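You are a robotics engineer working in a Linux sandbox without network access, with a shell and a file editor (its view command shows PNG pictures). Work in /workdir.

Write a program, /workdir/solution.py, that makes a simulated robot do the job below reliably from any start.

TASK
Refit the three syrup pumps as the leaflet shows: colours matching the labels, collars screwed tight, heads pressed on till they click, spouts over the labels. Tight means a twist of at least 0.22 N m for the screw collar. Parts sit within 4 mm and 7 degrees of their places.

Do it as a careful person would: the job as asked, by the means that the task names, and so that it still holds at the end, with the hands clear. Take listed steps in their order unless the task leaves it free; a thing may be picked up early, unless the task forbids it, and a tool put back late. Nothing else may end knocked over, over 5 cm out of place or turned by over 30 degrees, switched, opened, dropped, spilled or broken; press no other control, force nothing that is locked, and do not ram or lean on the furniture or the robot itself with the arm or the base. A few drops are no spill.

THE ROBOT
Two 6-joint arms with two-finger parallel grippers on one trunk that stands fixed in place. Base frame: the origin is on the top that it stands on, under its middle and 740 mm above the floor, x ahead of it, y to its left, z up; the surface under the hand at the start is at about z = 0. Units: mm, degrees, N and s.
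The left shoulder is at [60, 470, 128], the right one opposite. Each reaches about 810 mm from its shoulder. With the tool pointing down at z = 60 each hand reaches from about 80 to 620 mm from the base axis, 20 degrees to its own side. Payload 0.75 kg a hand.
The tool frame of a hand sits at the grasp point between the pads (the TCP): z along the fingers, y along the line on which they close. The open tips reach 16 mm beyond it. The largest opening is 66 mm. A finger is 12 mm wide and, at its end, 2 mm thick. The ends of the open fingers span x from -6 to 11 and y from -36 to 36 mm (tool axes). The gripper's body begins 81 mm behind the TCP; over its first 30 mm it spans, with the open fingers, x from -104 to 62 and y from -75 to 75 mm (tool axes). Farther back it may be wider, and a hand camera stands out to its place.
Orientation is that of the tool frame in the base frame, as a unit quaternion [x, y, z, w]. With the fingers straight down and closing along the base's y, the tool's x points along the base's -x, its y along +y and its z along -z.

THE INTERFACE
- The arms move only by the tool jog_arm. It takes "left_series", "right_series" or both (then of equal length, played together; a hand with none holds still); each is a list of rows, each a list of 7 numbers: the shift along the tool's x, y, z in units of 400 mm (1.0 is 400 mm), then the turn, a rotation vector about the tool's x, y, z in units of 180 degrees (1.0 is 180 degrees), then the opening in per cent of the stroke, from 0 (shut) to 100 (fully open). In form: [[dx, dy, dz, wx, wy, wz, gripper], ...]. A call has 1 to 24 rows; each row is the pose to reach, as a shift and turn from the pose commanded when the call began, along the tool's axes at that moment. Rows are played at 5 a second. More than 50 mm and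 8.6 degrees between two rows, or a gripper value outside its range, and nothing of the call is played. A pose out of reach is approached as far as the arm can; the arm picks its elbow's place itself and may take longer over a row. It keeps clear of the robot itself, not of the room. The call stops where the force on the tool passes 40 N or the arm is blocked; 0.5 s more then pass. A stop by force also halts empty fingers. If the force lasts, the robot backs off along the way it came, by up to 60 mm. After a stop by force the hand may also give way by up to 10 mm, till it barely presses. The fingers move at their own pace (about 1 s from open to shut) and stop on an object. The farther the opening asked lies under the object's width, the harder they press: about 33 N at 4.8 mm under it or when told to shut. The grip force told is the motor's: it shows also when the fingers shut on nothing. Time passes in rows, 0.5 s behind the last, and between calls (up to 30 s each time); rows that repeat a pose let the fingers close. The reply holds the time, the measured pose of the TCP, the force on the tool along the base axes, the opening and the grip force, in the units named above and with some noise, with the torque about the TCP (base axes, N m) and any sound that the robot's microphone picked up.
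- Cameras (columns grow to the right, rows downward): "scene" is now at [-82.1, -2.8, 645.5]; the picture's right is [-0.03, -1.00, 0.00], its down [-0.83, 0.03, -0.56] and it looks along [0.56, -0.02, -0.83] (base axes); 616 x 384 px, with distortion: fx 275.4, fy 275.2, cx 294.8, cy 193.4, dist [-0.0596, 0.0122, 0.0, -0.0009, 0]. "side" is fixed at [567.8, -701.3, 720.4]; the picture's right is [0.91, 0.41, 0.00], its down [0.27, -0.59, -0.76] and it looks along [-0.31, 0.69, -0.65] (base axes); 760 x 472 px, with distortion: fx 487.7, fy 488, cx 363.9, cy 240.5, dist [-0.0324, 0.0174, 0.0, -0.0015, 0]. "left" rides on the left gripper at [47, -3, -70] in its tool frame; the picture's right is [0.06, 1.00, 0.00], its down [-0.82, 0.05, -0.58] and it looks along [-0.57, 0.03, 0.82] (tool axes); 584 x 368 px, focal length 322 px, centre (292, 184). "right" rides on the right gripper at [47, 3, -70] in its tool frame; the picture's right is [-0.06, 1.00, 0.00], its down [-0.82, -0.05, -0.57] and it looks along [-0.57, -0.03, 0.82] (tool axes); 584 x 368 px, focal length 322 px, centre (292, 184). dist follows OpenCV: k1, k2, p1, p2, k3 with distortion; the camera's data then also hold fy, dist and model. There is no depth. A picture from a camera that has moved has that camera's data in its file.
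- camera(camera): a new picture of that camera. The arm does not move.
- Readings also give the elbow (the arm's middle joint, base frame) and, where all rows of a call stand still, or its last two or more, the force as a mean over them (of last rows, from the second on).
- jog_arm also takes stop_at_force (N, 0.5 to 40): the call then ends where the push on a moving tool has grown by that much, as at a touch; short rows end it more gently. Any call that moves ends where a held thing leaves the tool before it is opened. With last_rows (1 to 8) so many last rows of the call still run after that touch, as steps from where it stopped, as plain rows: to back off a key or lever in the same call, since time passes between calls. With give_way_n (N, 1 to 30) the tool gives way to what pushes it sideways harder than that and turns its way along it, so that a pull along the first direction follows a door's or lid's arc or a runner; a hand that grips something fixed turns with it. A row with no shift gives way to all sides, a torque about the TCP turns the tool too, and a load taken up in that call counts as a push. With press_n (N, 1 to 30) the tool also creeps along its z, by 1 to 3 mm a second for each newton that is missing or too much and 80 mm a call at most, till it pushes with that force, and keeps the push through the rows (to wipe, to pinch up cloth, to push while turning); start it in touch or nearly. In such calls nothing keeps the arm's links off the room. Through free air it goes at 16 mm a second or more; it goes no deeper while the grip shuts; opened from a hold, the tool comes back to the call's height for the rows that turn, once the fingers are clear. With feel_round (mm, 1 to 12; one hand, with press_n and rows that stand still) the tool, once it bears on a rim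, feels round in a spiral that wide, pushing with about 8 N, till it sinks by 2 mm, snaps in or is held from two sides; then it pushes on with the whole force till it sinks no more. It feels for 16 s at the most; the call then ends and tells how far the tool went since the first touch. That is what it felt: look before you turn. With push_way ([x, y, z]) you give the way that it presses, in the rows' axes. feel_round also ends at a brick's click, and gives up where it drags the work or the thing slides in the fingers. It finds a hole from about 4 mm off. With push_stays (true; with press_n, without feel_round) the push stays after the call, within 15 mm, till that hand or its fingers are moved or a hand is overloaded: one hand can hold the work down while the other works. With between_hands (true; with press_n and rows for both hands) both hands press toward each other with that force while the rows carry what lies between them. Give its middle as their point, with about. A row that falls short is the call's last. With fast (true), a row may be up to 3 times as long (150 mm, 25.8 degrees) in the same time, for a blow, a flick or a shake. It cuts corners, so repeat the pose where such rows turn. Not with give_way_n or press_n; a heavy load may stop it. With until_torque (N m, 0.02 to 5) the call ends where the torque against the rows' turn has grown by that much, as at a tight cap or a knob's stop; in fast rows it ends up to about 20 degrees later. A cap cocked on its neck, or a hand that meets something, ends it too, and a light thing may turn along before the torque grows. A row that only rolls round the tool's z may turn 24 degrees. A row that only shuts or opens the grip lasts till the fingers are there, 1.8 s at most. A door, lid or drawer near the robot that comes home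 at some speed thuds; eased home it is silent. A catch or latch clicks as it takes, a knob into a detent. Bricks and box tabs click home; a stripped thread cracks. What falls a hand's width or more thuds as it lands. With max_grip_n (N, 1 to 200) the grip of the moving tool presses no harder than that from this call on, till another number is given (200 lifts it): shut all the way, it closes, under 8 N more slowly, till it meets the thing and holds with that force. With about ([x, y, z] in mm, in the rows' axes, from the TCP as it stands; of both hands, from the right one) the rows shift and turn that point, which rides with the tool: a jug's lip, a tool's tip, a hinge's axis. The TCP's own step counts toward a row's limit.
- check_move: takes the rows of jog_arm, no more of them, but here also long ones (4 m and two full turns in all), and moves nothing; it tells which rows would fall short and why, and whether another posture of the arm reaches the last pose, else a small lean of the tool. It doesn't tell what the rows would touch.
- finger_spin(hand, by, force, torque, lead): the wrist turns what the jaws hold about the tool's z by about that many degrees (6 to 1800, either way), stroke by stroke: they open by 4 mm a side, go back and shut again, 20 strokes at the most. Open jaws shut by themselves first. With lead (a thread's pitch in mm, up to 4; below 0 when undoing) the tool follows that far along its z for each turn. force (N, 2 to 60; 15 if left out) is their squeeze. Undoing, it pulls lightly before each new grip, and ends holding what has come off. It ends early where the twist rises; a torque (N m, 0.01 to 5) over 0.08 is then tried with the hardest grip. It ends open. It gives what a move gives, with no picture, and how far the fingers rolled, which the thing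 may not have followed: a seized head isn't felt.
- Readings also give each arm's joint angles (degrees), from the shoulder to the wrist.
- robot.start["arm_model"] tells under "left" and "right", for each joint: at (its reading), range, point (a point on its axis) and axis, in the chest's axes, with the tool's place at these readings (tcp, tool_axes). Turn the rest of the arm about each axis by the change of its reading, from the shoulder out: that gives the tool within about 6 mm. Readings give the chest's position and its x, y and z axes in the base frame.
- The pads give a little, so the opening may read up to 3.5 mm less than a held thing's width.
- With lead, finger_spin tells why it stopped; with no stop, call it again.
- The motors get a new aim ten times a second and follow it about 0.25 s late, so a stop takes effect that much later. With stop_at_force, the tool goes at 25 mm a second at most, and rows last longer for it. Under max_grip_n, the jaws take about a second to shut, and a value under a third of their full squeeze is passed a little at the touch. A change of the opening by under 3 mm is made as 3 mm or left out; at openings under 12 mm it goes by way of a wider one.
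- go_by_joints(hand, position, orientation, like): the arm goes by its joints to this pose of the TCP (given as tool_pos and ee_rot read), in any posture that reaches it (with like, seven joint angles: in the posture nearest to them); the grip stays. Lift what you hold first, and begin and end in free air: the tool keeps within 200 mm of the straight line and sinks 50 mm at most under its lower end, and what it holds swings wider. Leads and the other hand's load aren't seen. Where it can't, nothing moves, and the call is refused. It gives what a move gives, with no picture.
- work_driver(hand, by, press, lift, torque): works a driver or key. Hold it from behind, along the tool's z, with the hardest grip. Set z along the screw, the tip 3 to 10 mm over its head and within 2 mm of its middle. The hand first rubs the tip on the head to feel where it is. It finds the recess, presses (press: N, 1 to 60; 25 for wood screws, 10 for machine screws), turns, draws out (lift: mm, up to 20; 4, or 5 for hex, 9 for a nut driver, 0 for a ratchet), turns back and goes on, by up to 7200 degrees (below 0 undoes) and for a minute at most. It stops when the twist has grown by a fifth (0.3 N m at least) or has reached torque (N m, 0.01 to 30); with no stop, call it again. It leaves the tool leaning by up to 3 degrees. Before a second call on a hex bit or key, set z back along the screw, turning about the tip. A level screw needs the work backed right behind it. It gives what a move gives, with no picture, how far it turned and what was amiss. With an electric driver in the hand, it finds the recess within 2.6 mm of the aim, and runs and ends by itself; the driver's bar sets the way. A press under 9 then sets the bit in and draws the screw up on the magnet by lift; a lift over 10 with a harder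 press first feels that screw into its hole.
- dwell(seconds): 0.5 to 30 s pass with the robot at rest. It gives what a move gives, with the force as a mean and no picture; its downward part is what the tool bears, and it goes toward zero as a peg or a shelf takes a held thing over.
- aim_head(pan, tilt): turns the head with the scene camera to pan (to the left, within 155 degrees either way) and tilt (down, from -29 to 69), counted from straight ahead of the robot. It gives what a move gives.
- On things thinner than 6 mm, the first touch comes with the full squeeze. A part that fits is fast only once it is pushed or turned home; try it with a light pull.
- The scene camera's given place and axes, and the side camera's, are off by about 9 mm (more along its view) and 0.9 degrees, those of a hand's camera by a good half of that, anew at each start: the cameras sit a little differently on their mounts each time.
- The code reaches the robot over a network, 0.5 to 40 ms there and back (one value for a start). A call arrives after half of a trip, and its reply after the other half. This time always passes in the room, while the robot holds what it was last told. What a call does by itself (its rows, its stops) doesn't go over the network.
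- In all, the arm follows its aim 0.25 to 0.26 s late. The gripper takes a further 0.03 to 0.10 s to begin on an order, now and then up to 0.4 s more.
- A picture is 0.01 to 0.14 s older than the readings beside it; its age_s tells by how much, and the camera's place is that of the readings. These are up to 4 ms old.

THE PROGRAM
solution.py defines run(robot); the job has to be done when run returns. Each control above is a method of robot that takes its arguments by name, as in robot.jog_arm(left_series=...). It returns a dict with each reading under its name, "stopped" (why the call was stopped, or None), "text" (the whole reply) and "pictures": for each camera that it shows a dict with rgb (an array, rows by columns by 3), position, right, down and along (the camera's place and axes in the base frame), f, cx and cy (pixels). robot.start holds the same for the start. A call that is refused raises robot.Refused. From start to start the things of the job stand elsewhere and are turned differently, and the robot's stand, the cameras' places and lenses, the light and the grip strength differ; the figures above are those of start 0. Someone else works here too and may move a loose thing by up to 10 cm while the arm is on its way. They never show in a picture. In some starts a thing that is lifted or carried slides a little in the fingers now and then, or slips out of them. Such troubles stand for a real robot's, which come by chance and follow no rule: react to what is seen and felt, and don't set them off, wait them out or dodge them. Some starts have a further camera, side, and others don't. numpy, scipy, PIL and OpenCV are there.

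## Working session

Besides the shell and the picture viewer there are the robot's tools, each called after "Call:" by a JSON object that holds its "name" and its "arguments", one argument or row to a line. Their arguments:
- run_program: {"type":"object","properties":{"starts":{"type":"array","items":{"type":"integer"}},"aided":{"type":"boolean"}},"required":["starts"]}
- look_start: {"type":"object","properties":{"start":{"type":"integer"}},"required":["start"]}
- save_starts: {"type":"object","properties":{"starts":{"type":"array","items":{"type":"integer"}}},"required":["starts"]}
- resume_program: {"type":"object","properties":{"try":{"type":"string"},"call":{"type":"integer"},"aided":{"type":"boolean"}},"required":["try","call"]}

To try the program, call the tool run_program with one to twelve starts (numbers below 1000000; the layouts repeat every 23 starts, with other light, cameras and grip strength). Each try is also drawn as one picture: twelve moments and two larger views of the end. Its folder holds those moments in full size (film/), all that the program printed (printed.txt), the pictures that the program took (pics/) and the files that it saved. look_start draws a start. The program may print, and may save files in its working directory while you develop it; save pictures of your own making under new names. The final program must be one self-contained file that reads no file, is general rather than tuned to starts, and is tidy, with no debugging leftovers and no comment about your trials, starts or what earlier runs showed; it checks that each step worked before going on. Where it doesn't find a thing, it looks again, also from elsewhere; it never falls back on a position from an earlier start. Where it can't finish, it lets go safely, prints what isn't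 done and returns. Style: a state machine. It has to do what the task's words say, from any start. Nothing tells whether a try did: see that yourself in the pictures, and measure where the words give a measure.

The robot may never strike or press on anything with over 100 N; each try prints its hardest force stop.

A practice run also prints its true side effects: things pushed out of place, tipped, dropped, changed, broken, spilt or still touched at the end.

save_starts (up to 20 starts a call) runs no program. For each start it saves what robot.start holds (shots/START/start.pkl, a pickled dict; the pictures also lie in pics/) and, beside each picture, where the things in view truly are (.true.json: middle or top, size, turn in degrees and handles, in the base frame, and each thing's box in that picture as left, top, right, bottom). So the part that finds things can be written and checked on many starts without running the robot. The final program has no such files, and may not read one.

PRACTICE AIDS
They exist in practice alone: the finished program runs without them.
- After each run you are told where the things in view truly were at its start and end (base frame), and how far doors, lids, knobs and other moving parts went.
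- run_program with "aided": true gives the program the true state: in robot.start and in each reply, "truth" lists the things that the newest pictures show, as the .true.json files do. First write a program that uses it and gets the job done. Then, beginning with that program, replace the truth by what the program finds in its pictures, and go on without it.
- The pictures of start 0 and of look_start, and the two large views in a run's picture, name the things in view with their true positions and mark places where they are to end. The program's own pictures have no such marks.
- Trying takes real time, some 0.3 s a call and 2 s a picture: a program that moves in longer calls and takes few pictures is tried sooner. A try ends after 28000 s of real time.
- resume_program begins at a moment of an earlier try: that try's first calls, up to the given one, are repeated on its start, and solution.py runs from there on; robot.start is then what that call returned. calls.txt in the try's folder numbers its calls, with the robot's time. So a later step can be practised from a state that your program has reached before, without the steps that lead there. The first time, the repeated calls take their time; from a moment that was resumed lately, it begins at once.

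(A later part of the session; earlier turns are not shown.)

```bash
cd /workdir && cat src/14_shapes.py src/16_calib.py src/18_room.py
```

```text
# ---------------------------------------------------------------- the shapes of things

COLOURS = ("orange", "green", "pink")
NECKS = {"orange": np.array([0, 90.0, 0]), "green": np.zeros(3), "pink": np.array([0, -90.0, 0])}
STATION_HALF = np.array([50.5, 140.5])      # the labels are on its -x side
STATION_TOP = 101.0
DISC_RADIUS = 30.6
NECK_TOP = 118.0


def box_edges(half, height, count):
    corners = [np.r_[half * sign, height] for sign in ([1, 1], [-1, 1], [-1, -1], [1, -1])]
    return np.vstack([line_edge(a, b, unit(a + b) * [1, 1, 0], count)
                      for a, b in zip(corners, corners[1:] + corners[:1])])


def station_shape(eye):
    discs = [(circle_edge(NECKS[c] + STATION_TOP * UP, DISC_RADIUS, 70), c) for c in COLOURS]
    return discs + [(box_edges(STATION_HALF, STATION_TOP, 25), None)]


def bare_station_shape(eye):
    rims = [circle_edge(NECKS[c] + NECK_TOP * UP, radius, 30) for c in COLOURS for radius in (11.0, 16.1)]
    return station_shape(eye) + [(np.vstack(rims), None)]


def finger_shape(gap):
    """The outline of both fingers as the hand's camera sees it, in the tool frame."""
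    lines = [((8.2, 1.06, 16), (13.25, 12.79, -10), (1, 0, 0.2), 25),
             ((6.5, -0.07, 15.25), (-2, -0.11, 15.22), (0, -1, 0), 10),
             ((-1.31, -0.17, 16), (-18.3, 4.53, -30), (0, -1, 0), 30)]
    one = np.vstack([line_edge(*line) for line in lines])
    one[:, 0, 1] += gap / 2
    return lambda eye: [(np.vstack([one, one * [1, -1, 1]]), "dark")]


FINGER_HULL = np.array([[8.4, 0.6, 16.3], [-1.6, -0.4, 16.3], [22, 33, -55], [-28, 7, -55], [-28, 45, -55]])


def hide_fingers(view, tool, gap):
    for sign in (1, -1):
        view.hide(tool((FINGER_HULL + [0, gap / 2, 0]) * [1, sign, 1]))


class Solid:
    """A turned part: its profile runs from the foot to the top as (radius, height), about its own z."""

    def __init__(self, profile, tone, bores=(), spout=(), ribbed=False):
        self.radii, self.heights = np.array(profile, float).T
        self.tone, self.bores, self.spout = tone, bores, spout
        self.height, self.middle, self.lowest = self.heights[-1], self.heights[-1] / 2 * UP, 0.0
        slopes = np.arctan2(np.diff(self.radii), np.diff(self.heights))
        self.sharp = np.r_[True, (abs(np.diff(slopes)) > rad(40)) | ribbed, True]
        levels = np.union1d(self.heights, np.arange(self.heights[0], self.height, 10))
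        self.skin = np.vstack([circle_edge(z * UP, self.radii[abs(self.heights - z) < 0.1].max(
            initial=np.interp(z, self.heights, self.radii)), 8)[:, 0] for z in levels]
            + [np.linspace(a, b, 5) for a, b, _ in spout])

    def above(self, lowest, tone):
        """The same part where it shows only above some height."""
        shown = copy.copy(self)
        shown.lowest, shown.tone = lowest, tone
        return shown

    def spoutless(self):
        body = copy.copy(self)
        body.spout = ()
        return body

    def __call__(self, eye):
        corners = list(zip(self.radii, self.heights))
        edges = [circle_edge(z * UP, r, int(12 + 2.5 * r)) for r, z in itertools.compress(corners, self.sharp)]
        edges += [circle_edge(z * UP, r, int(12 + 2.5 * r)) for r, z in self.bores]
        for (r0, z0), (r1, z1) in zip(corners, corners[1:]):
            if z1 - z0 > 3:
                edges += flanks(eye, Pose(z0 * UP), r0, r1, z1 - z0)
        for a, b, radius in self.spout:
            edges += flanks(eye, pointing(a, b), radius, radius, norm(np.subtract(b, a)))
        edges = np.vstack(edges)
        edges = edges[edges[:, 0, 2] >= self.lowest]
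        near = edges[:, 0] + 0.5 * edges[:, 2]
        steps = np.arange(-70, 70, 0.7)
        ray = near[:, None] + unit(near - eye)[:, None] * steps[:, None]
        within = norm(ray[..., :2], axis=2) < np.interp(ray[..., 2], self.heights, self.radii, 0, 0)
        shown, backed = ~within[:, steps < -0.5].any(1), within[:, steps >= -0.5].any(1)
        return [(edges[shown & ~backed], self.tone), (edges[shown & backed], None)]


def pointing(a, b):
    """A frame at a with its z toward b, for points in the x-z plane."""
    return Pose(a, rot_y(np.arctan2(b[0] - a[0], b[2] - a[2])))


def flanks(eye, foot, r0, r1, length):
    """The two outline edges of a cone that rises along the z of foot."""
    eye = foot.inverse()(eye)
    cosine = (r0 + (r1 - r0) * eye[2] / length) / max(norm(eye[:2]), 1e-6)
    if abs(cosine) > 0.9:
        return []
    edges = []
    for sign in (1, -1):
        out = rot_z(np.arctan2(eye[1], eye[0]) + sign * np.arccos(cosine))[:, 0]
        edges.append(line_edge(foot(r0 * out), foot(r1 * out + length * UP), foot.axes @ out, int(length / 1.5) + 1))
    return edges


class Boxes:
    """The outline of a blue holder made of boxes, each given by two opposite corners."""

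    def __init__(self, *boxes):
        self.low, self.high = np.sort(np.array(boxes, float), 1).transpose(1, 0, 2)
        edges = []
        for low, high in zip(self.low, self.high):
            for axis, signs in itertools.product(range(3), itertools.product((-1, 1), repeat=2)):
                outward, along = np.insert(signs, axis, 0), np.eye(3)[axis] * (high - low) / 2
                middle = (low + high + outward * (high - low)) / 2
                edges.append(line_edge(middle - along, middle + along, unit(outward), int(norm(along) / 3)))
        self.edges = np.vstack(edges)

    def __call__(self, eye):
        edges = self.edges.copy()
        across = unit(np.cross(edges[:, 1], edges[:, 0] - eye))
        edges[:, 2] = across * np.sign(np.sum(across * edges[:, 2], 1, keepdims=True))
        rays = (edges[:, 0] + 0.5 * edges[:, 2] - eye)[:, None] + 1e-9
        crossings = np.sort([(self.low - eye) / rays, (self.high - eye) / rays], 0)
        return [(edges[(crossings[0].max(2) > crossings[1].min(2)).all(1)], "blue")]


PAD = np.array([3.2, 0.0, 11.0])        # the middle between the pads, in the tool frame


class Grip:
    """A round stretch of a part for the pads to close on: a frame with z along it, and the gap that it leaves."""

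    def __init__(self, height, width, aside=0.0):
        self.frame, self.width = Pose([aside, 0, height], rot_y(np.pi / 2 * bool(aside))), width


class Kind:
    """A sort of part.
    grips: the first is for fitting it, and the others are for picking it up after a fall.
    lift: how far it has to rise to be clear of its holder.
    heights: where over the table its foot meets the pump, where it is let go, and where it ends.
    rests: the tilts and spins at which it may come to rest on a level surface, or against something.
    sunk: up to what height it is hidden in a holder and on the pump.
    least: the likeness that it shows at the least."""

    def __init__(self, name, shape, grips=(None,), lift=35.0, heights=(0, 0, 0), rests=(), sunk=0.0, least=0.43):
        self.name, self.shape, self.lift, self.least = name, shape, lift, least
        self.grip, *self.other_grips = grips
        self.entry, self.release, self.seat = heights
        self.rests = [self.resting(rot_y(rad(tilt)) @ rot_z(rad(spin))) for tilt, spin in rests]
        self.cue, self.depth_spread = (by_tone, 0.2) if shape.tone == "wire" else (by_grain, 1.0)
        self.stored, self.seated = shape.above(sunk, shape.tone or "not blue"), shape.above(sunk, shape.tone)

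    def resting(self, axes):
        """Poses all round in which the part rests over the origin, as it does with these axes."""
        shape = self.shape
        at = -axes @ shape.middle * [1, 1, 0] - (shape.skin @ axes[2]).min() * UP
        count = int(norm(shape.skin - shape.middle, axis=1).max()) if shape.spout or abs(axes[2, 2]) < 0.9 else 1
        return [Pose(axes=rot_z(2 * np.pi * k / count)) * Pose(at, axes) for k in range(count)]


SPOUT = [((12, 0, 16.5), (41.7, 0, 15.5), 3.4), ((41.7, 0, 15.5), (48.5, 0, 9), 3.4)]
COILS = Solid([(7.0, z) for z in np.linspace(0.5, 39.5, 14)], None, ribbed=True)
NECK = Kind("neck", Solid([(16.1, STATION_TOP), (16.1, NECK_TOP)], None, [(11, NECK_TOP)]))
BARREL = Kind("barrel", Solid([(3.8, 0), (3.8, 38), (10.5, 48), (10.5, 88), (15.1, 88), (15.1, 90.4), (11, 90.4),
                               (11, 108)], None, [(9.5, 108)]),
              [Grip(100.5, 21), Grip(72, 21), Grip(56, 21), Grip(27, 7)],
              lift=106, heights=(118, 30, 30), rests=[(55, 0), (83, 0), (115, 0)], sunk=87.9, least=0.48)
SPRING = Kind("spring", Solid([(7.5, 0.5), (7.5, 39.5)], "wire"), [Grip(32, 13.7), Grip(10, 13.7)],
              lift=45, heights=(138, 118, 88), rests=[(0, 0), (90, 0)], least=0.35)
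PLUNGERS = {c: Kind(c + " plunger", Solid([(7.7, 0.6), (7.7, 9), (5.05, 9), (5.05, 49.4), (3.95, 52)], c, [(2.3, 52)]),
                    [Grip(43, 8.8), Grip(21, 8.8), Grip(5, 14.5)],
                    heights=(138, 128, 128), rests=[(0, 0), (60, 0), (94, 0), (125, 0)], sunk=9.5) for c in COLOURS}
COLLAR = Kind("collar", Solid([(20.6, 0), (20.6, 19.5), (15, 20.5), (13.6, 36)], "dark", [(6, 36), (17.5, 0)]),
              [Grip(30.5, 28.6), Grip(8, 40.3)],
              heights=(180, 115, 106), rests=[(0, 0), (90, 0), (112, 0), (180, 0)])
HEADS = {c: Kind(c + " head", Solid([(12.5, 0), (12.5, 18.4), (14.45, 22.4), (13, 24)], c, [(5.3, 0)], SPOUT),
                 [Grip(20, 27.3), Grip(5, 24), Grip(16, 6, aside=32)],
                 heights=(181, 177, 170), rests=[(0, 0), (84, 78), (84, -78), (180, 0)]) for c in COLOURS}

BARREL_TOP = BARREL.shape.above(93, None)


def spout_seen(view, kind, pose, least=0.3):
    """A standing head's pose, spun to where the view shows its spout; None if that doesn't show."""
    def score(pose):
        toned = sample(view.tone(kind.shape.tone) * view.clear, view.project(pose(core))[None]).mean()
        return toned * by_grain(view, lambda eye: [(np.vstack(flanks(eye, root, 3.4, 3.4, 26)), None)], pose, NO_SHIFT, 0.5)[0]

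    root = pointing((16, 0, 16.4), SPOUT[0][1])
    core = root(np.arange(26)[:, None] * UP)
    best = max(turned(pose, 180, 2), key=score)
    note("spout", score(best))
    return best if score(best) > least else None


def coil_in_barrel(view, barrel):
    """How much of a seated spring's top coil shows as a light line through the barrel's mouth, from 0 to 1."""
    eye, shares = barrel.inverse()(view.pose.at), [0.0]
    for height, shift in itertools.product(range(95, 99), grid(2, 0.5)):
        coil = circle_edge(height * UP + shift, 6.8, 60)
        rays = eye - coil[:, 0]
        at_mouth = coil[:, 0] + rays * (BARREL.shape.height - height) / rays[:, 2:]
        coil = coil[norm(at_mouth[:, :2], axis=1) < 7.5]
        if len(coil) >= 20:
            points = barrel(coil[:, 0] + np.multiply.outer((-0.8, 0, 0.8), coil[:, 2]))
            inner, on, outer = sample(view.light, view.project(points))
            shares.append(np.mean(on > np.maximum(inner, outer)))
    return max(shares)


class Holder:
    """The stand or the board: its outline, its size, and its slots with the kinds that each may hold."""

    def __init__(self, name, shape, slots):
        self.name, self.shape, self.slots = name, shape, slots
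        self.top = shape.high[:, 2].max()
        self.kinds = {kind for _, kind in slots}


STAND = Holder("stand", Boxes([(-95, -42, 0), (95, 42, 6)], [(-94.5, -21.5, 88.5), (94.5, 21.5, 100)],
                              [(87, -20, 0), (93, 20, 90)], [(-87, -20, 0), (-93, 20, 90)]),
               [((x, 0, 12), BARREL) for x in (-60, 0, 60)])
BOARD = Holder("board", Boxes([(-95, -55, 0), (95, 55, 13)]),
               [((x, y, 13 if kind is SPRING else 5), kind)
                for x in (-60, 0, 60) for y in (-30, 30) for kind in (SPRING, *PLUNGERS.values())])


# ---------------------------------------------------------------- calibration of an arm on the station

# spreads of: joint offsets, the base's shift and tilt, the camera's shift and turn on its mount
CALIBRATION_SPREAD = np.r_[rad([3, 1, 1, 3, 2, 3]), 20, 20, 4, rad([0.4, 0.4, 0.01]), 7, 7, 7, rad([0.5, 0.5, 0.5])]
POSE_NOISE = np.diag(np.r_[[0.2] * 3, rad([0.1] * 3)] ** 2)


class Calibration:
    """What lies between an arm's readings and the truth, learned from its camera's views of known shapes."""

    def __init__(self, kin):
        self.kin = kin
        self.nominal_mounts = []
        self.sightings = []
        self.fingers = None
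        self.x = np.zeros(len(CALIBRATION_SPREAD))

    def note_mount(self, joints, reported):
        mount = self.kin.forward(joints).inverse() * reported
        self.nominal_mounts.append(np.r_[mount.at, vec_of(mount.axes)])
        middle = np.median(self.nominal_mounts, 0)
        self.nominal = Pose(middle[:3], rot_of(middle[3:]))
        self.apply(self.x)

    def apply(self, x):
        values = x * CALIBRATION_SPREAD
        self.x, self.offsets = x, values[:6]
        self.base = Pose(self.kin.shoulder).moved(values[6:12]) * Pose(-self.kin.shoulder)
        self.mount = self.nominal.moved(values[12:])

    def joints_of(self, reported, joints):
        """The joint readings, refined by the camera pose that came with a picture."""
        weights = np.repeat([1.0, 200.0], 3)
        jac = weights[:, None] * self.kin.jacobian(joints)
        miss = weights * self.kin.forward(joints).twist_to(reported * self.nominal.inverse())
        return joints + np.linalg.solve(jac.T @ jac + 100 * np.eye(6), jac.T @ miss)

    def tool(self, joints):
        return self.base * self.kin.forward(joints + self.offsets)

    @staticmethod
    def sighting(view, fit):
        """A fitted pose in the camera's frame, with the matrix that turns a miss into standard deviations."""
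        turn = np.kron(np.eye(2), view.pose.axes.T)
        seen = view.pose.inverse() * fit.pose
        lever = np.eye(6)
        lever[:3, 3:] = np.cross(seen.at, np.eye(3))
        covariance = turn @ fit.covariance @ turn.T + lever @ POSE_NOISE @ lever.T
        return seen, np.linalg.inv(np.linalg.cholesky(covariance))

    def solve(self, station):
        joints = [self.joints_of(reported, joints) for reported, joints, _, _ in self.sightings]

        def misses(x):
            self.apply(x)
            pairs = [((self.tool(q) * self.mount).inverse() * station, *rest)
                     for q, (_, _, *rest) in zip(joints, self.sightings)]
            if self.fingers:
                pairs.append((self.mount.inverse(), *self.fingers))
            each = [whiten @ expected.twist_to(seen) for expected, seen, whiten in pairs]
            return np.concatenate([x] + [miss / (1 + miss @ miss / 50) ** 0.25 for miss in each])

        result = least_squares(misses, self.x, method="lm", xtol=1e-4, ftol=1e-5)
        self.apply(result.x)
        return np.sqrt(np.mean(result.fun ** 2))


def coarse_station(view, station, reach):
    """The station's pose, swung about the camera so that its three discs cover their colours."""
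    shifts = np.array(list(itertools.product(range(-reach, reach + 1, 1 + reach // 40), repeat=2)))
    score = np.zeros(len(shifts))
    for colour in COLOURS:
        for radius, sign in ((DISC_RADIUS - 5, 1), (DISC_RADIUS + 6, -1)):
            ring = station(circle_edge(NECKS[colour] + STATION_TOP * UP, radius, 20)[:, 0])
            score += sign * sample(view.tone(colour), view.project(ring) + shifts[:, None]).mean(1)
    right, down = shifts[np.argmax(score)] / view.focal
    return view.pose * Pose(axes=rot_of([-down, right, 0])) * view.pose.inverse() * station


# ---------------------------------------------------------------- what stands in the way

def block(pose, half, bottom, top, radius=0.0):
    """A rectangle, widened by a radius and raised from bottom to top in its own frame."""
    return np.r_[pose.at, pose.axes.ravel(), np.ones(2) * half, bottom, top, radius]


def post(place, radius, top):
    return block(Pose([place[0], place[1], 0]), 0, -100, top, radius)


class Obstacles:
    """Named groups of blocks."""

    def __init__(self):
        self.groups = {}

    def put(self, name, *blocks):
        self.groups[name] = blocks
        self.blocks = np.array([one for group in self.groups.values() for one in group])
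        self.names = [name for name, group in self.groups.items() for _ in group]

    def distances(self, points, spared=()):
        """For each block that isn't spared, a row with its distances from these points."""
        blocks = self.blocks[[name not in spared for name in self.names]]
        local = (points - blocks[:, None, :3]) @ blocks[:, 3:12].reshape(-1, 3, 3)
        half_x, half_y, bottom, top, radius = blocks[:, 12:].T[:, :, None]
        x, y, z = abs(local[..., 0]) - half_x, abs(local[..., 1]) - half_y, local[..., 2]
        return beyond(beyond(x, y) - radius, np.maximum(z - top, bottom - z))

    def gaps(self, balls, spared=()):
        """For each block that isn't spared, its distance from the nearest of these balls."""
        return (self.distances(balls[:, :3], spared) - balls[:, 3]).min(1)

    def in_sight(self, eye, points, beginning):
        """Which of the points no block hides from the eye, leaving out the beginning of the way from each."""
        rays = points + unit(eye - points) * np.arange(beginning, beginning + 130, 10)[:, None, None]
        return (self.distances(rays.reshape(-1, 3)).min(0) > 0).reshape(-1, len(points)).all(0)


def beyond(a, b):
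    """The distance from a corner, given those from its two sides; negative inside."""
    return np.hypot(np.maximum(a, 0), np.maximum(b, 0)) + np.minimum(np.maximum(a, b), 0)


def balls(a, b, radius, count):
    """A row of balls as (x, y, z, radius); the arms' bodies are made of these."""
    return np.c_[np.linspace(a, b, count), np.linspace(*np.ones(2) * radius, count)]


def ball_gap(a, b):
    return (cdist(a[:, :3], b[:, :3]) - a[:, 3:] - b[:, 3]).min()


FINGER_BALLS = np.vstack([balls((6, 1.5, 13), (15, 17, -45), (3, 10), 7),
                          balls((0.5, 1.5, 13), (-17, 17, -45), (3, 10), 7), balls((-10, 20, -65), (8, 20, -65), 16, 2)])
HAND_BALLS = np.vstack([balls((-16, -60, -95), (-16, 60, -95), 17, 7), balls((12, -60, -95), (12, 60, -95), 17, 7),
                        balls((-82, 0, -114), (-45, 0, -112), (28, 20), 3), balls((50, 0, -76), (40, 0, -95), 20, 2),
                        balls((0, 0, -135), (0, 0, -200), 38, 3)])
MAST_BALLS = balls((0, 0, 70), (-82, 0, 640), 24, 24)
SIDE_WALLS = 593.0


def hand_balls(tool, gap):
    finger = FINGER_BALLS + [0, gap / 2, 0, 0]
    hand = np.vstack([finger, finger * [1, -1, 1, 1], HAND_BALLS])
    return np.c_[tool(hand[:, :3]), hand[:, 3]]


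def blocks_of(kind, pose):
    shape = kind.shape
    stretches = zip(shape.radii, shape.radii[1:], shape.heights, shape.heights[1:])
    return ([block(pose, 0, z0, z1, max(r0, r1)) for r0, r1, z0, z1 in stretches if z1 - z0 > 2]
            + [block(pose * pointing(a, b), 0, 0, norm(np.subtract(b, a)), radius) for a, b, radius in shape.spout])
```

```bash
cd /workdir && cat src/20_arm.py src/30_cell.py
```

```text
# ---------------------------------------------------------------- moving one arm

FRICTION = rad([0.20, 0.16, 0.48, 0.06, 0.16, 0.22])     # how far each joint trails its command
SHOULDER_FRICTION = rad([0, 0.0012, 0, 0, 0, 0])         # and how much farther for each mm of the wrist's reach
SAG = rad([0.0, 0.8, 0.6, 0.0, 0.0, 0.0])
COMPLIANCE = rad([0.22, 0.22, 0.22, 0.55, 0.55, 0.55]) / 1000     # per N mm
STROKE = 66.0
TUCKED = rad([0, -22, 88, 0, 112, 0])
SPREAD = 18.0                               # how much wider than a part the fingers open
AIM = unit(np.array([-0.39, 0.0, 0.92]))    # the hand camera's line of sight just past the fingertips


class Setback(Exception):
    """A step did not work out."""


class Arm:
    """One arm. Poses are true poses: the readings, corrected by what calibration has found."""

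    def __init__(self, robot, side):
        self.robot, self.side = robot, side
        self.kin = Kinematics(robot.start, side)
        self.calibration = Calibration(self.kin)
        self.lead = np.zeros(6)
        self.opening = STROKE
        self.held, self.width, self.load = None, 0.0, np.zeros((0, 3))
        self.shunned = []       # postures that have not worked out
        self.read(robot.start)
        self.lens = View(robot.start["pictures"][side])
        self.calibration.note_mount(self.joints, self.lens.pose)

    def read(self, reply):
        coarse = rad(np.array(reply[self.side + "_joint angles"])[JOINTS])
        jac = self.kin.jacobian(coarse)[:3]
        miss = np.array(reply[self.side + "_tool_pos"]) - self.kin.forward(coarse).at
        self.joints = coarse + np.linalg.solve(jac.T @ jac + np.eye(6) * 4e4, jac.T @ miss)
        self.gap = reply[self.side + "_finger_gap"]
        self.force = np.array(reply[self.side + "_wrist_force"])
        self.twist = -np.array(reply[self.side + "_torque"]) @ self.kin.forward(self.joints).axes[:, 2]
        self.stopped, self.text = reply.get("stopped"), reply.get("text", "")

    def pose(self):
        return self.calibration.tool(self.joints)

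    def solve(self, tool):
        q = self.kin.inverse(self.calibration.base.inverse() * tool)
        if q is None or self.kin.margin(q - self.calibration.offsets) < rad(1.5):
            return None
        return q - self.calibration.offsets

    def body(self, q, gap, loaded=True):
        """The balls of the hand with its load, of the forearm, and of the upper arm."""
        tcp, axes, (shoulder, _, elbow, wrist, _, _), joint_axes = self.kin.frames(q + self.calibration.offsets)
        load = Pose(tcp, axes)(self.load if loaded else self.load[:0])
        hand = np.vstack([hand_balls(Pose(tcp, axes), gap), np.c_[load, np.ones(len(load))]])
        crook = shoulder + rot_of(-joint_axes[1] * np.arctan2(UPPER_ARM[0], UPPER_ARM[2])) @ unit(elbow - shoulder) * 300
        parts = hand, balls(elbow, wrist, 32, 7), balls(shoulder, crook, (45, 32), 7)
        return [np.c_[self.calibration.base(part[:, :3]), part[:, 3]] for part in parts]

    def mounted(self, view, tool, gap):
        """The view as this hand's camera has it from a tool pose, with the fingers in its way."""
        view.tool, view.pose, view.clear = tool, tool * self.calibration.mount, np.ones_like(view.clear)
        hide_fingers(view, tool, gap)
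        return view

    def look(self):
        view = View(self.robot.camera(camera=self.side)["pictures"][self.side])
        view.arm, view.reported = self, view.pose
        self.calibration.note_mount(self.joints, view.reported)
        return self.mounted(view, self.calibration.tool(self.calibration.joints_of(view.reported, self.joints)), self.gap)

    def outlook(self):
        """What the camera can see past the fingers and their load, in the tool frame."""
        view = self.mounted(copy.copy(self.lens), Pose(), max(self.gap, self.opening))
        view.hide(self.load)
        return view

    def friction(self, q):
        return FRICTION + SHOULDER_FRICTION * norm((self.kin.frames(q)[2][3] - self.kin.shoulder)[:2])

    def jog(self, rows, **options):
        rows = [[*row, 100 * self.opening / STROKE] for row in np.array(rows, float).tolist()]
        self.read(self.robot.jog_arm(**{self.side + "_series": rows}, **options))

    def play(self, path, pressing=False, **options):
        """One call through a list of joint vectors, each joint led by its friction."""
        command = self.joints + self.lead - SAG
        into = self.kin.forward(command).inverse()
        rows, last, before = [], self.joints, self.joints
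        lead = np.clip(self.lead, -self.friction(last), self.friction(last))
        for q in path:
            moving = abs(q - last) > rad(0.025)
            lead, last = np.where(moving, self.friction(q) * np.sign(q - last), lead), np.where(moving, q, last)
            for between in self.spaced(command, [q + lead - SAG], 48, 8.3):
                step = into * self.kin.forward(between)
                rows.append([*(step.at / 400), *(vec_of(step.axes) / np.pi)])
            command = q + lead - SAG
        self.jog(rows, **options)
        behind, friction = command + SAG - self.joints, self.friction(self.joints)
        if self.stopped:
            self.lead = np.zeros(6)
        elif pressing:
            self.lead = behind
        else:
            sliding = (self.joints - before) * np.sign(lead) > rad(0.12)
            self.lead = np.where(sliding, lead, np.clip(behind, -friction, friction))

    def spaced(self, start, corners, length, turn=6.0):
        """The joint-space path through the corners, cut into steps of this length and turn at most."""
        path = []
        for a, b in zip([start] + corners[:-1], corners):
            moves = [self.kin.jacobian(a + (b - a) * s) @ (b - a) for s in np.linspace(0, 1, 2 + int(4 * norm(b - a)))]
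            count = int(max(max(norm(move[:3]) / length, norm(move[3:]) / rad(turn)) for move in moves)) + 1
            path += [a + (b - a) * (k + 1) / count for k in range(count)]
        return path

    def follow(self, path):
        for k in range(0, len(path), 19):
            self.play(path[k:k + 19] + path[k:k + 19][-1:])
            if "left the tool" in self.text:
                raise Setback(f"the {self.side} hand lost its load")
            if self.stopped or "out of reach" in self.text:
                self.shunned += [self.joints, path[-1]]
                raise Setback(f"the {self.side} arm didn't get there: {self.stopped or 'out of reach'}")

    def line(self, tool, step):
        """Joint vectors along the straight line to a tool pose."""
        start = self.pose()
        twist = start.twist_to(tool)
        count = int(max(norm(twist[:3]) / step, norm(twist[3:]) / rad(5))) + 1
        path = [self.solve(start.moved(twist * (k + 1) / count)) for k in range(count)]
        if any(q is None for q in path) or abs(np.diff([self.joints] + path, axis=0)).max() > rad(45):
            raise Setback(f"the {self.side} arm can't reach along a line")
        return path

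    def glide(self, tool, step=10.0):
        self.follow(self.line(tool, step))

    def land(self, tool, point=PAD, tolerance=1.0):
        """Glide slowly, and again while a point of the tool is off its place."""
        for _ in range(3):
            self.glide(tool, 4)
            if norm((tool(point) - self.pose()(point)) * [1, 1, 0.4]) < tolerance:
                return

    def probe(self, tool, force):
        """Glide until a touch with this force; tells whether there was one."""
        path = self.line(tool, 5)
        for k in range(0, len(path), 20):
            self.play(path[k:k + 20], stop_at_force=force)
            if self.stopped:
                return True
        return False

    def press(self, point, force):
        """Press straight down with a point of the tool, which is in touch; then ease off. Tells whether it clicked."""
        q = self.joints
        bend = COMPLIANCE * (self.kin.jacobian(q + self.calibration.offsets, point)[:3].T @ (-force * UP))
        self.play([q + bend * share for share in (0.2, 0.4, 0.6, 0.8, 1, 1, 1)], pressing=True)
        heard = self.text
        self.play([self.joints] * 2)
        return any(sound in heard + self.text for sound in ("snap", "click"))

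    def roll(self, by, sink=0.0, step=8.0, **options):
        """Turn about the tool's z by some degrees, while sinking along it."""
        count = int(abs(by) / step) + 1
        shares = np.r_[np.arange(1, count + 1) / count, 1]
        self.jog(np.outer(shares, [0, 0, sink / 400, 0, 0, by / 180]), **options)
        self.lead[5] = self.friction(self.joints)[5] * np.sign(by) * self.kin.signs[5]

    def rolled(self):
        return deg(self.joints[5] * self.kin.signs[5])

    def grip(self, opening):
        """Move the fingers alone."""
        self.opening, before = opening, self.joints
        self.jog(np.zeros((3, 6)))
        self.lead = self.lead + before - self.joints

    def close_on(self, width):
        """Shut the fingers; tells whether they have met something of this width."""
        self.width = width
        self.grip(0)
        return self.holds()

    def holds(self):
        return -4.5 < self.gap - self.width < 3.5 and self.gap > 2

    def hold(self, kind, pose):
        """Record the pose in the tool frame of the part that is held."""
        self.held, self.load = pose, pose(kind.shape.skin)

    def let_go(self):
        self.held, self.load = None, self.load[:0]
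        if self.opening < self.gap + 5:
            self.grip(min(max(self.gap, self.width) + SPREAD, STROKE))


# ---------------------------------------------------------------- both arms about the station

def best_of(choices, cost):
    """The least cost and its choice; (inf, None) if there is no finite one."""
    return min([(np.inf, None)] + [(cost(choice), choice) for choice in choices], key=first)


class Cell:
    """Both arms, the station and other obstacles, and ways between these."""

    def __init__(self, robot):
        self.robot = robot
        self.arms = [Arm(robot, side) for side in ("left", "right")]
        self.obstacles, self.leaflet = Obstacles(), Obstacles()
        self.obstacles.put("table", block(Pose(), 5000, -100, 0))
        self.obstacles.put("robot", post((0, 0), 52, 75), *[post(arm.kin.shoulder, 104, 22) for arm in self.arms])
        self.parked = {arm: np.vstack([MAST_BALLS, *arm.body(TUCKED, STROKE)]) for arm in self.arms}
        self.station = None
        self.fitted = {colour: [NECK] for colour in COLOURS}
        self.head_mount = Pose()
        self.random = np.random.default_rng(0)

    def other(self, arm):
        return self.arms[arm is self.arms[0]]

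    def clearances(self, arm, q, gap, spared=(), loaded=True, others=None):
        """The arm's distances from the obstacles and the robot, and that from where a leaflet may stand."""
        hand, forearm, upper = arm.body(q, gap, loaded)
        moving = np.vstack([hand, forearm])
        everything = np.vstack([moving, upper])
        own = np.vstack([upper, balls(arm.kin.shoulder * [1, 1, 0.2], arm.kin.shoulder * [1, 1, 0.7], 62, 3)])
        return (np.r_[self.obstacles.gaps(moving, spared), ball_gap(hand, own) - 44,
                      ball_gap(moving, self.parked[self.other(arm)] if others is None else others),
                      2 * (SIDE_WALLS - abs(everything[:, 1]) - everything[:, 3]).min()],
                self.leaflet.gaps(hand)[0] if self.station else np.inf)

    def unease(self, arm, tool, gap, spared=(), least=0.0, loaded=False):
        """How awkward a tool pose is; infinite if it is out of reach or collides."""
        q = arm.solve(tool)
        if q is None:
            return np.inf
        clearances, leaflet = self.clearances(arm, q, gap, spared, loaded)
        if clearances.min() < least:
            return np.inf
        return (np.sum(np.maximum(0, least + 20 - clearances) ** 2) / 100 + max(0, 10 - leaflet) / 15
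                + max(0, 8 - deg(arm.kin.margin(q))) / 3 + (max(0, 46 - deg(q[2])) / 6) ** 2
                + (q[3] / rad(35)) ** 2 + (q[5] / rad(130)) ** 2
                + sum(4 * np.exp(-(norm(q - shunned) / rad(30)) ** 2) for shunned in arm.shunned))

    def travel(self, arm, goal, margin=15.0):
        """Go to a posture through free air, by the first way that is clear."""
        other, gap = self.other(arm), max(arm.gap, arm.opening)
        others = np.vstack([MAST_BALLS, *other.body(other.joints, max(other.gap, other.opening))])

        def slack(q):
            clearances, leaflet = self.clearances(arm, q, gap, others=others)
            return np.r_[clearances, leaflet + margin]

        def tucked(q, share):
            return q + (TUCKED - q) * [0, 1, 1, 1, 1, 0] * share

        def free(vias):
            path = arm.spaced(arm.joints, vias + [goal], 12)
            for k in self.random.permutation(len(path)):
                near = [gaps - 1.5 + 0.15 * 12 * steps for gaps, steps in zip(ends, (k + 1, len(path) - 1 - k))]
                if (slack(path[k]) < np.minimum(np.minimum(*near), margin)).any():
                    return False
            return True

        ends = slack(arm.joints), slack(goal)
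        ways = [[tucked(arm.joints + (goal - arm.joints) * at, share) for at in places] for share, places in (
            (0, ()), (0.15, (0.5,)), (0.15, (0, 1)), (0.3, (0.5,)), (0.3, (0, 1)), (0.6, (0, 1)), (1, (0, 1)))]
        for attempt in range(300):
            vias = ways[attempt] if attempt < len(ways) else [
                tucked(q, self.random.random()) + self.random.normal(0, 0.2, 6) for q in (arm.joints, goal)]
            if all(arm.kin.margin(q) > rad(2) for q in vias) and free(vias):
                return arm.follow(arm.spaced(arm.joints, vias + [goal], 36))
        raise Setback(f"the {arm.side} arm has no free way")

    def park(self, arm):
        if abs(arm.joints - TUCKED).max() > rad(5):
            self.travel(arm, TUCKED)

    def go(self, arm, tool, alone=True):
        """Bring the tool to a pose; unless both are needed, with the other arm out of the way."""
        q = arm.solve(tool)
        if q is None:
            raise Setback(f"the {arm.side} arm can't reach")
        if alone:
            self.park(self.other(arm))
        self.travel(arm, q)

    def withdraw(self, arm):
        """Rise until the hand and its load are clear of everything."""
        for height in range(0, 140, 10):
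            q = arm.solve(raised(arm.pose(), height))
            if q is not None and self.clearances(arm, q, arm.gap)[0].min() > 12:
                return arm.glide(raised(arm.pose(), height), 6) if height else None

    def viewpoint(self, arm, target, distance, axes):
        """The tool pose from which the camera has the target before it at this distance."""
        return Pose(target - axes @ (AIM * distance + arm.calibration.mount.at), axes)

    def look_at(self, points, distance, beginning=35.0, unlike=(), tilts=(-15, 0, 20)):
        """A picture of these points, by the arm that sees them best and from another side than some other views.
        None if there is no such viewpoint. What is as near to the points as beginning doesn't count as hiding them."""
        def cost(choice):
            arm, tool = choice
            unease = self.unease(arm, tool, STROKE, least=12)
            if unease == np.inf:
                return unease
            eye = tool(arm.calibration.mount.at)
            shown = self.obstacles.in_sight(eye, points, beginning) & outlooks[arm].showing(tool.inverse()(points))
            alike = [ramp(unit(eye - target) @ unit(view.pose.at - target), 0.7, 1) for view in unlike]
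            return (unease + 15 * (1 - shown.mean()) + 10 * sum(alike) + 0.5 * abs(arm.solve(tool) - arm.joints).max()
                    if shown.mean() > 0.3 else np.inf)

        target = points.mean(0)
        outlooks = {arm: arm.mounted(copy.copy(arm.lens), Pose(), STROKE) for arm in self.arms}
        _, choice = best_of([(arm, self.viewpoint(arm, target, distance, tool_down(rad(yaw), rad(tilt))))
                             for arm in self.arms for yaw in range(0, 360, 20) for tilt in tilts], cost)
        if choice:
            arm, tool = choice
            arm.opening = STROKE
            try:
                self.go(arm, tool)
                return arm.look()
            except Setback as setback:
                print(f"look_at: {setback}")
                self.withdraw(arm)

    def scene_view(self):
        for arm in self.arms:
            self.park(arm)
        view = View(self.robot.camera(camera="scene")["pictures"]["scene"])
        view.pose = view.pose * self.head_mount
        for arm in self.arms:
            view.hide_balls(np.vstack(arm.body(arm.joints, STROKE)))
        return view

    def find_station(self):
        """Look for the station with the head camera, in other directions too if need be."""
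        for pan in (None, 0, 45, -45):
            if pan is not None:
                self.robot.aim_head(pan=pan, tilt=55)
            view = self.scene_view()
            finds = [scan(view, station_shape, turned(Pose(place), 180, 5), grid(25, 5))
                     for place in peaks(view, "green", STATION_TOP, DISC_RADIUS, 3)]
            score, pose = max(finds, key=first, default=(0, None))
            if score > 0.3:
                return self.set_station(Fit([view], station_shape, pose, freedom((10, 10, 0), (0, 0, 5)), (4, 3, 2)).pose)
        raise Setback("the station is nowhere to be seen")

    def past_pumps(self, view):
        """A copy of a view in which the robot and what stands on the station are hidden."""
        view = view.fork()
        mast = MAST_BALLS if view.arm else MAST_BALLS[:8]
        view.hide_balls(np.vstack([mast, [0, 0, 30, 55]] + [np.r_[arm.kin.shoulder[:2], 40, 75] for arm in self.arms]))
        for arm in self.arms:
            if arm is not view.arm:
                view.hide_balls(np.vstack(arm.body(arm.joints, arm.gap)))
        for colour, kinds in self.fitted.items():
            for kind in kinds:
                skin = self.seat(colour, kind.seat)(kind.shape.skin)
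                view.hide(skin[skin[:, 2] >= STATION_TOP - 2])
        return view

    def hide_station(self, view):
        view.hide(self.station(np.array(list(itertools.product(*zip(-STATION_HALF - 2, STATION_HALF + 2), (0, STATION_TOP))))))

    def track_station(self, view):
        """Correct the station's place from a hand's view; tells whether it is still about there."""
        view = self.past_pumps(view)
        _, pose = scan(view, station_shape, [Pose(self.station.at * [1, 1, 0], self.station.axes)], grid(9, 1.5))
        fit = Fit([view], station_shape, pose, freedom((3, 3, 1), (0, 0, 1)), (5, 3, 2, 2))
        note("station", fit.count, fit.quality, self.station.twist_to(fit.pose) * [1, 1, 1, 0, 0, 57.3])
        if fit.count > 30 and fit.quality > 0.3:
            self.set_station(fit.pose)
            return True
        return False

    def set_station(self, pose):
        self.station = pose
        self.obstacles.put("station", block(pose, STATION_HALF + 3, -100, STATION_TOP))
        self.leaflet.put("leaflet", block(pose * Pose([215, -50, 130], rot_y(rad(-60))), (160, 280), -999, 0))
        for colour, kinds in self.fitted.items():
            self.obstacles.put(colour, *[one for kind in kinds for one in blocks_of(kind, self.seat(colour, kind.seat))])

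    def seat(self, colour, height):
        """A part's pose on a pump, with its foot at this height and its x over the label."""
        return self.station * Pose(NECKS[colour] + height * UP, rot_z(np.pi))

    def calibration_postures(self, arm, count):
        """Postures that see the station, as unlike each other as may be; the first one sees it from afar."""
        heading = bearing(self.station.at - arm.kin.shoulder)
        choices = []
        for _ in range(600):
            y, yaw, tilt, lean, roll, distance = self.random.uniform([-70, -60, -5, -10, -45, 170], [70, 60, 35, 10, 45, 290])
            axes = tool_down(heading + rad(yaw), rad(tilt)) @ rot_of([rad(lean), 0, 0]) @ rot_z(rad(roll))
            tool = self.viewpoint(arm, self.station([0, y, NECK_TOP]), distance, axes)
            q = arm.solve(tool)
            if q is not None and arm.kin.margin(q) > rad(4):
                clearances, leaflet = self.clearances(arm, q, STROKE)
                if clearances.min() > 45 and leaflet > 0:
                    choices.append((q, distance - abs(y)))
        if len(choices) < count:
            raise Setback(f"the {arm.side} arm can't look at the station")
        postures = np.array([q for q, _ in choices])
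        chosen = [int(np.argmax([overview for _, overview in choices]))]
        while len(chosen) < count:
            apart = norm((postures[:, None] - postures[chosen]) / postures.std(0), axis=2).min(1)
            chosen.append(int(np.argmax(apart)))
        order = chosen[:1]
        while len(order) < count:
            order.append(min(set(chosen) - set(order), key=lambda k: abs(postures[k] - postures[order[-1]]).max()))
        return postures[order]

    def calibrate(self, arm):
        """Learn how far the arm and its camera are from their readings, from many views of the station."""
        calibration, pictures = arm.calibration, []
        self.park(self.other(arm))
        for q in self.calibration_postures(arm, 14):
            self.travel(arm, q, 40)
            view = arm.look()
            view.clear[:] = 1
            pictures.append(view.rgb)
            fit = Fit([view], bare_station_shape, coarse_station(view, self.station, 90), freedom(30, 8), (12, 8, 5, 3, 2, 2))
            if fit.count > 120 and fit.quality > 0.4:
                calibration.sightings.append((view.reported, arm.joints, *calibration.sighting(view, fit)))
                calibration.solve(self.station)
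        if len(calibration.sightings) < 8:
            raise Setback(f"the {arm.side} camera doesn't see the station well enough")
        view.develop(np.quantile(pictures, 0.7, axis=0))
        view.pose = calibration.mount
        fit = Fit([view], finger_shape(arm.gap), Pose(), freedom(3, 1))
        if fit.quality > 0.6:
            calibration.fingers = calibration.sighting(view, fit)
        rest = calibration.solve(self.station)
        note("calibrated", arm.side, len(calibration.sightings), fit.quality, rest, deg(calibration.offsets))

    def anchor(self):
        """Put the station where the two calibrated arms say that it stands, and set the head camera right by it."""
        seen = [arm.calibration.base(arm.kin.shoulder) for arm in self.arms]
        true = [arm.kin.shoulder for arm in self.arms]
        turn = rot_z(wrap(bearing(true[0] - true[1]) - bearing(seen[0] - seen[1])))
        self.set_station(Pose((np.mean(true, 0) - turn @ np.mean(seen, 0)) * [1, 1, 0], turn) * self.station)
        for arm in self.arms:
            arm.calibration.solve(self.station)
        view = self.scene_view()
        fit = Fit([view], bare_station_shape, coarse_station(view, self.station, 20), freedom(10, 1), (5, 3, 2, 2))
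        if fit.quality > 0.3:
            self.head_mount = self.head_mount * view.pose.inverse() * self.station * fit.pose.inverse() * view.pose
        note("anchored", self.station.at, deg(bearing(self.station.axes[:, 0])), fit.quality)
```

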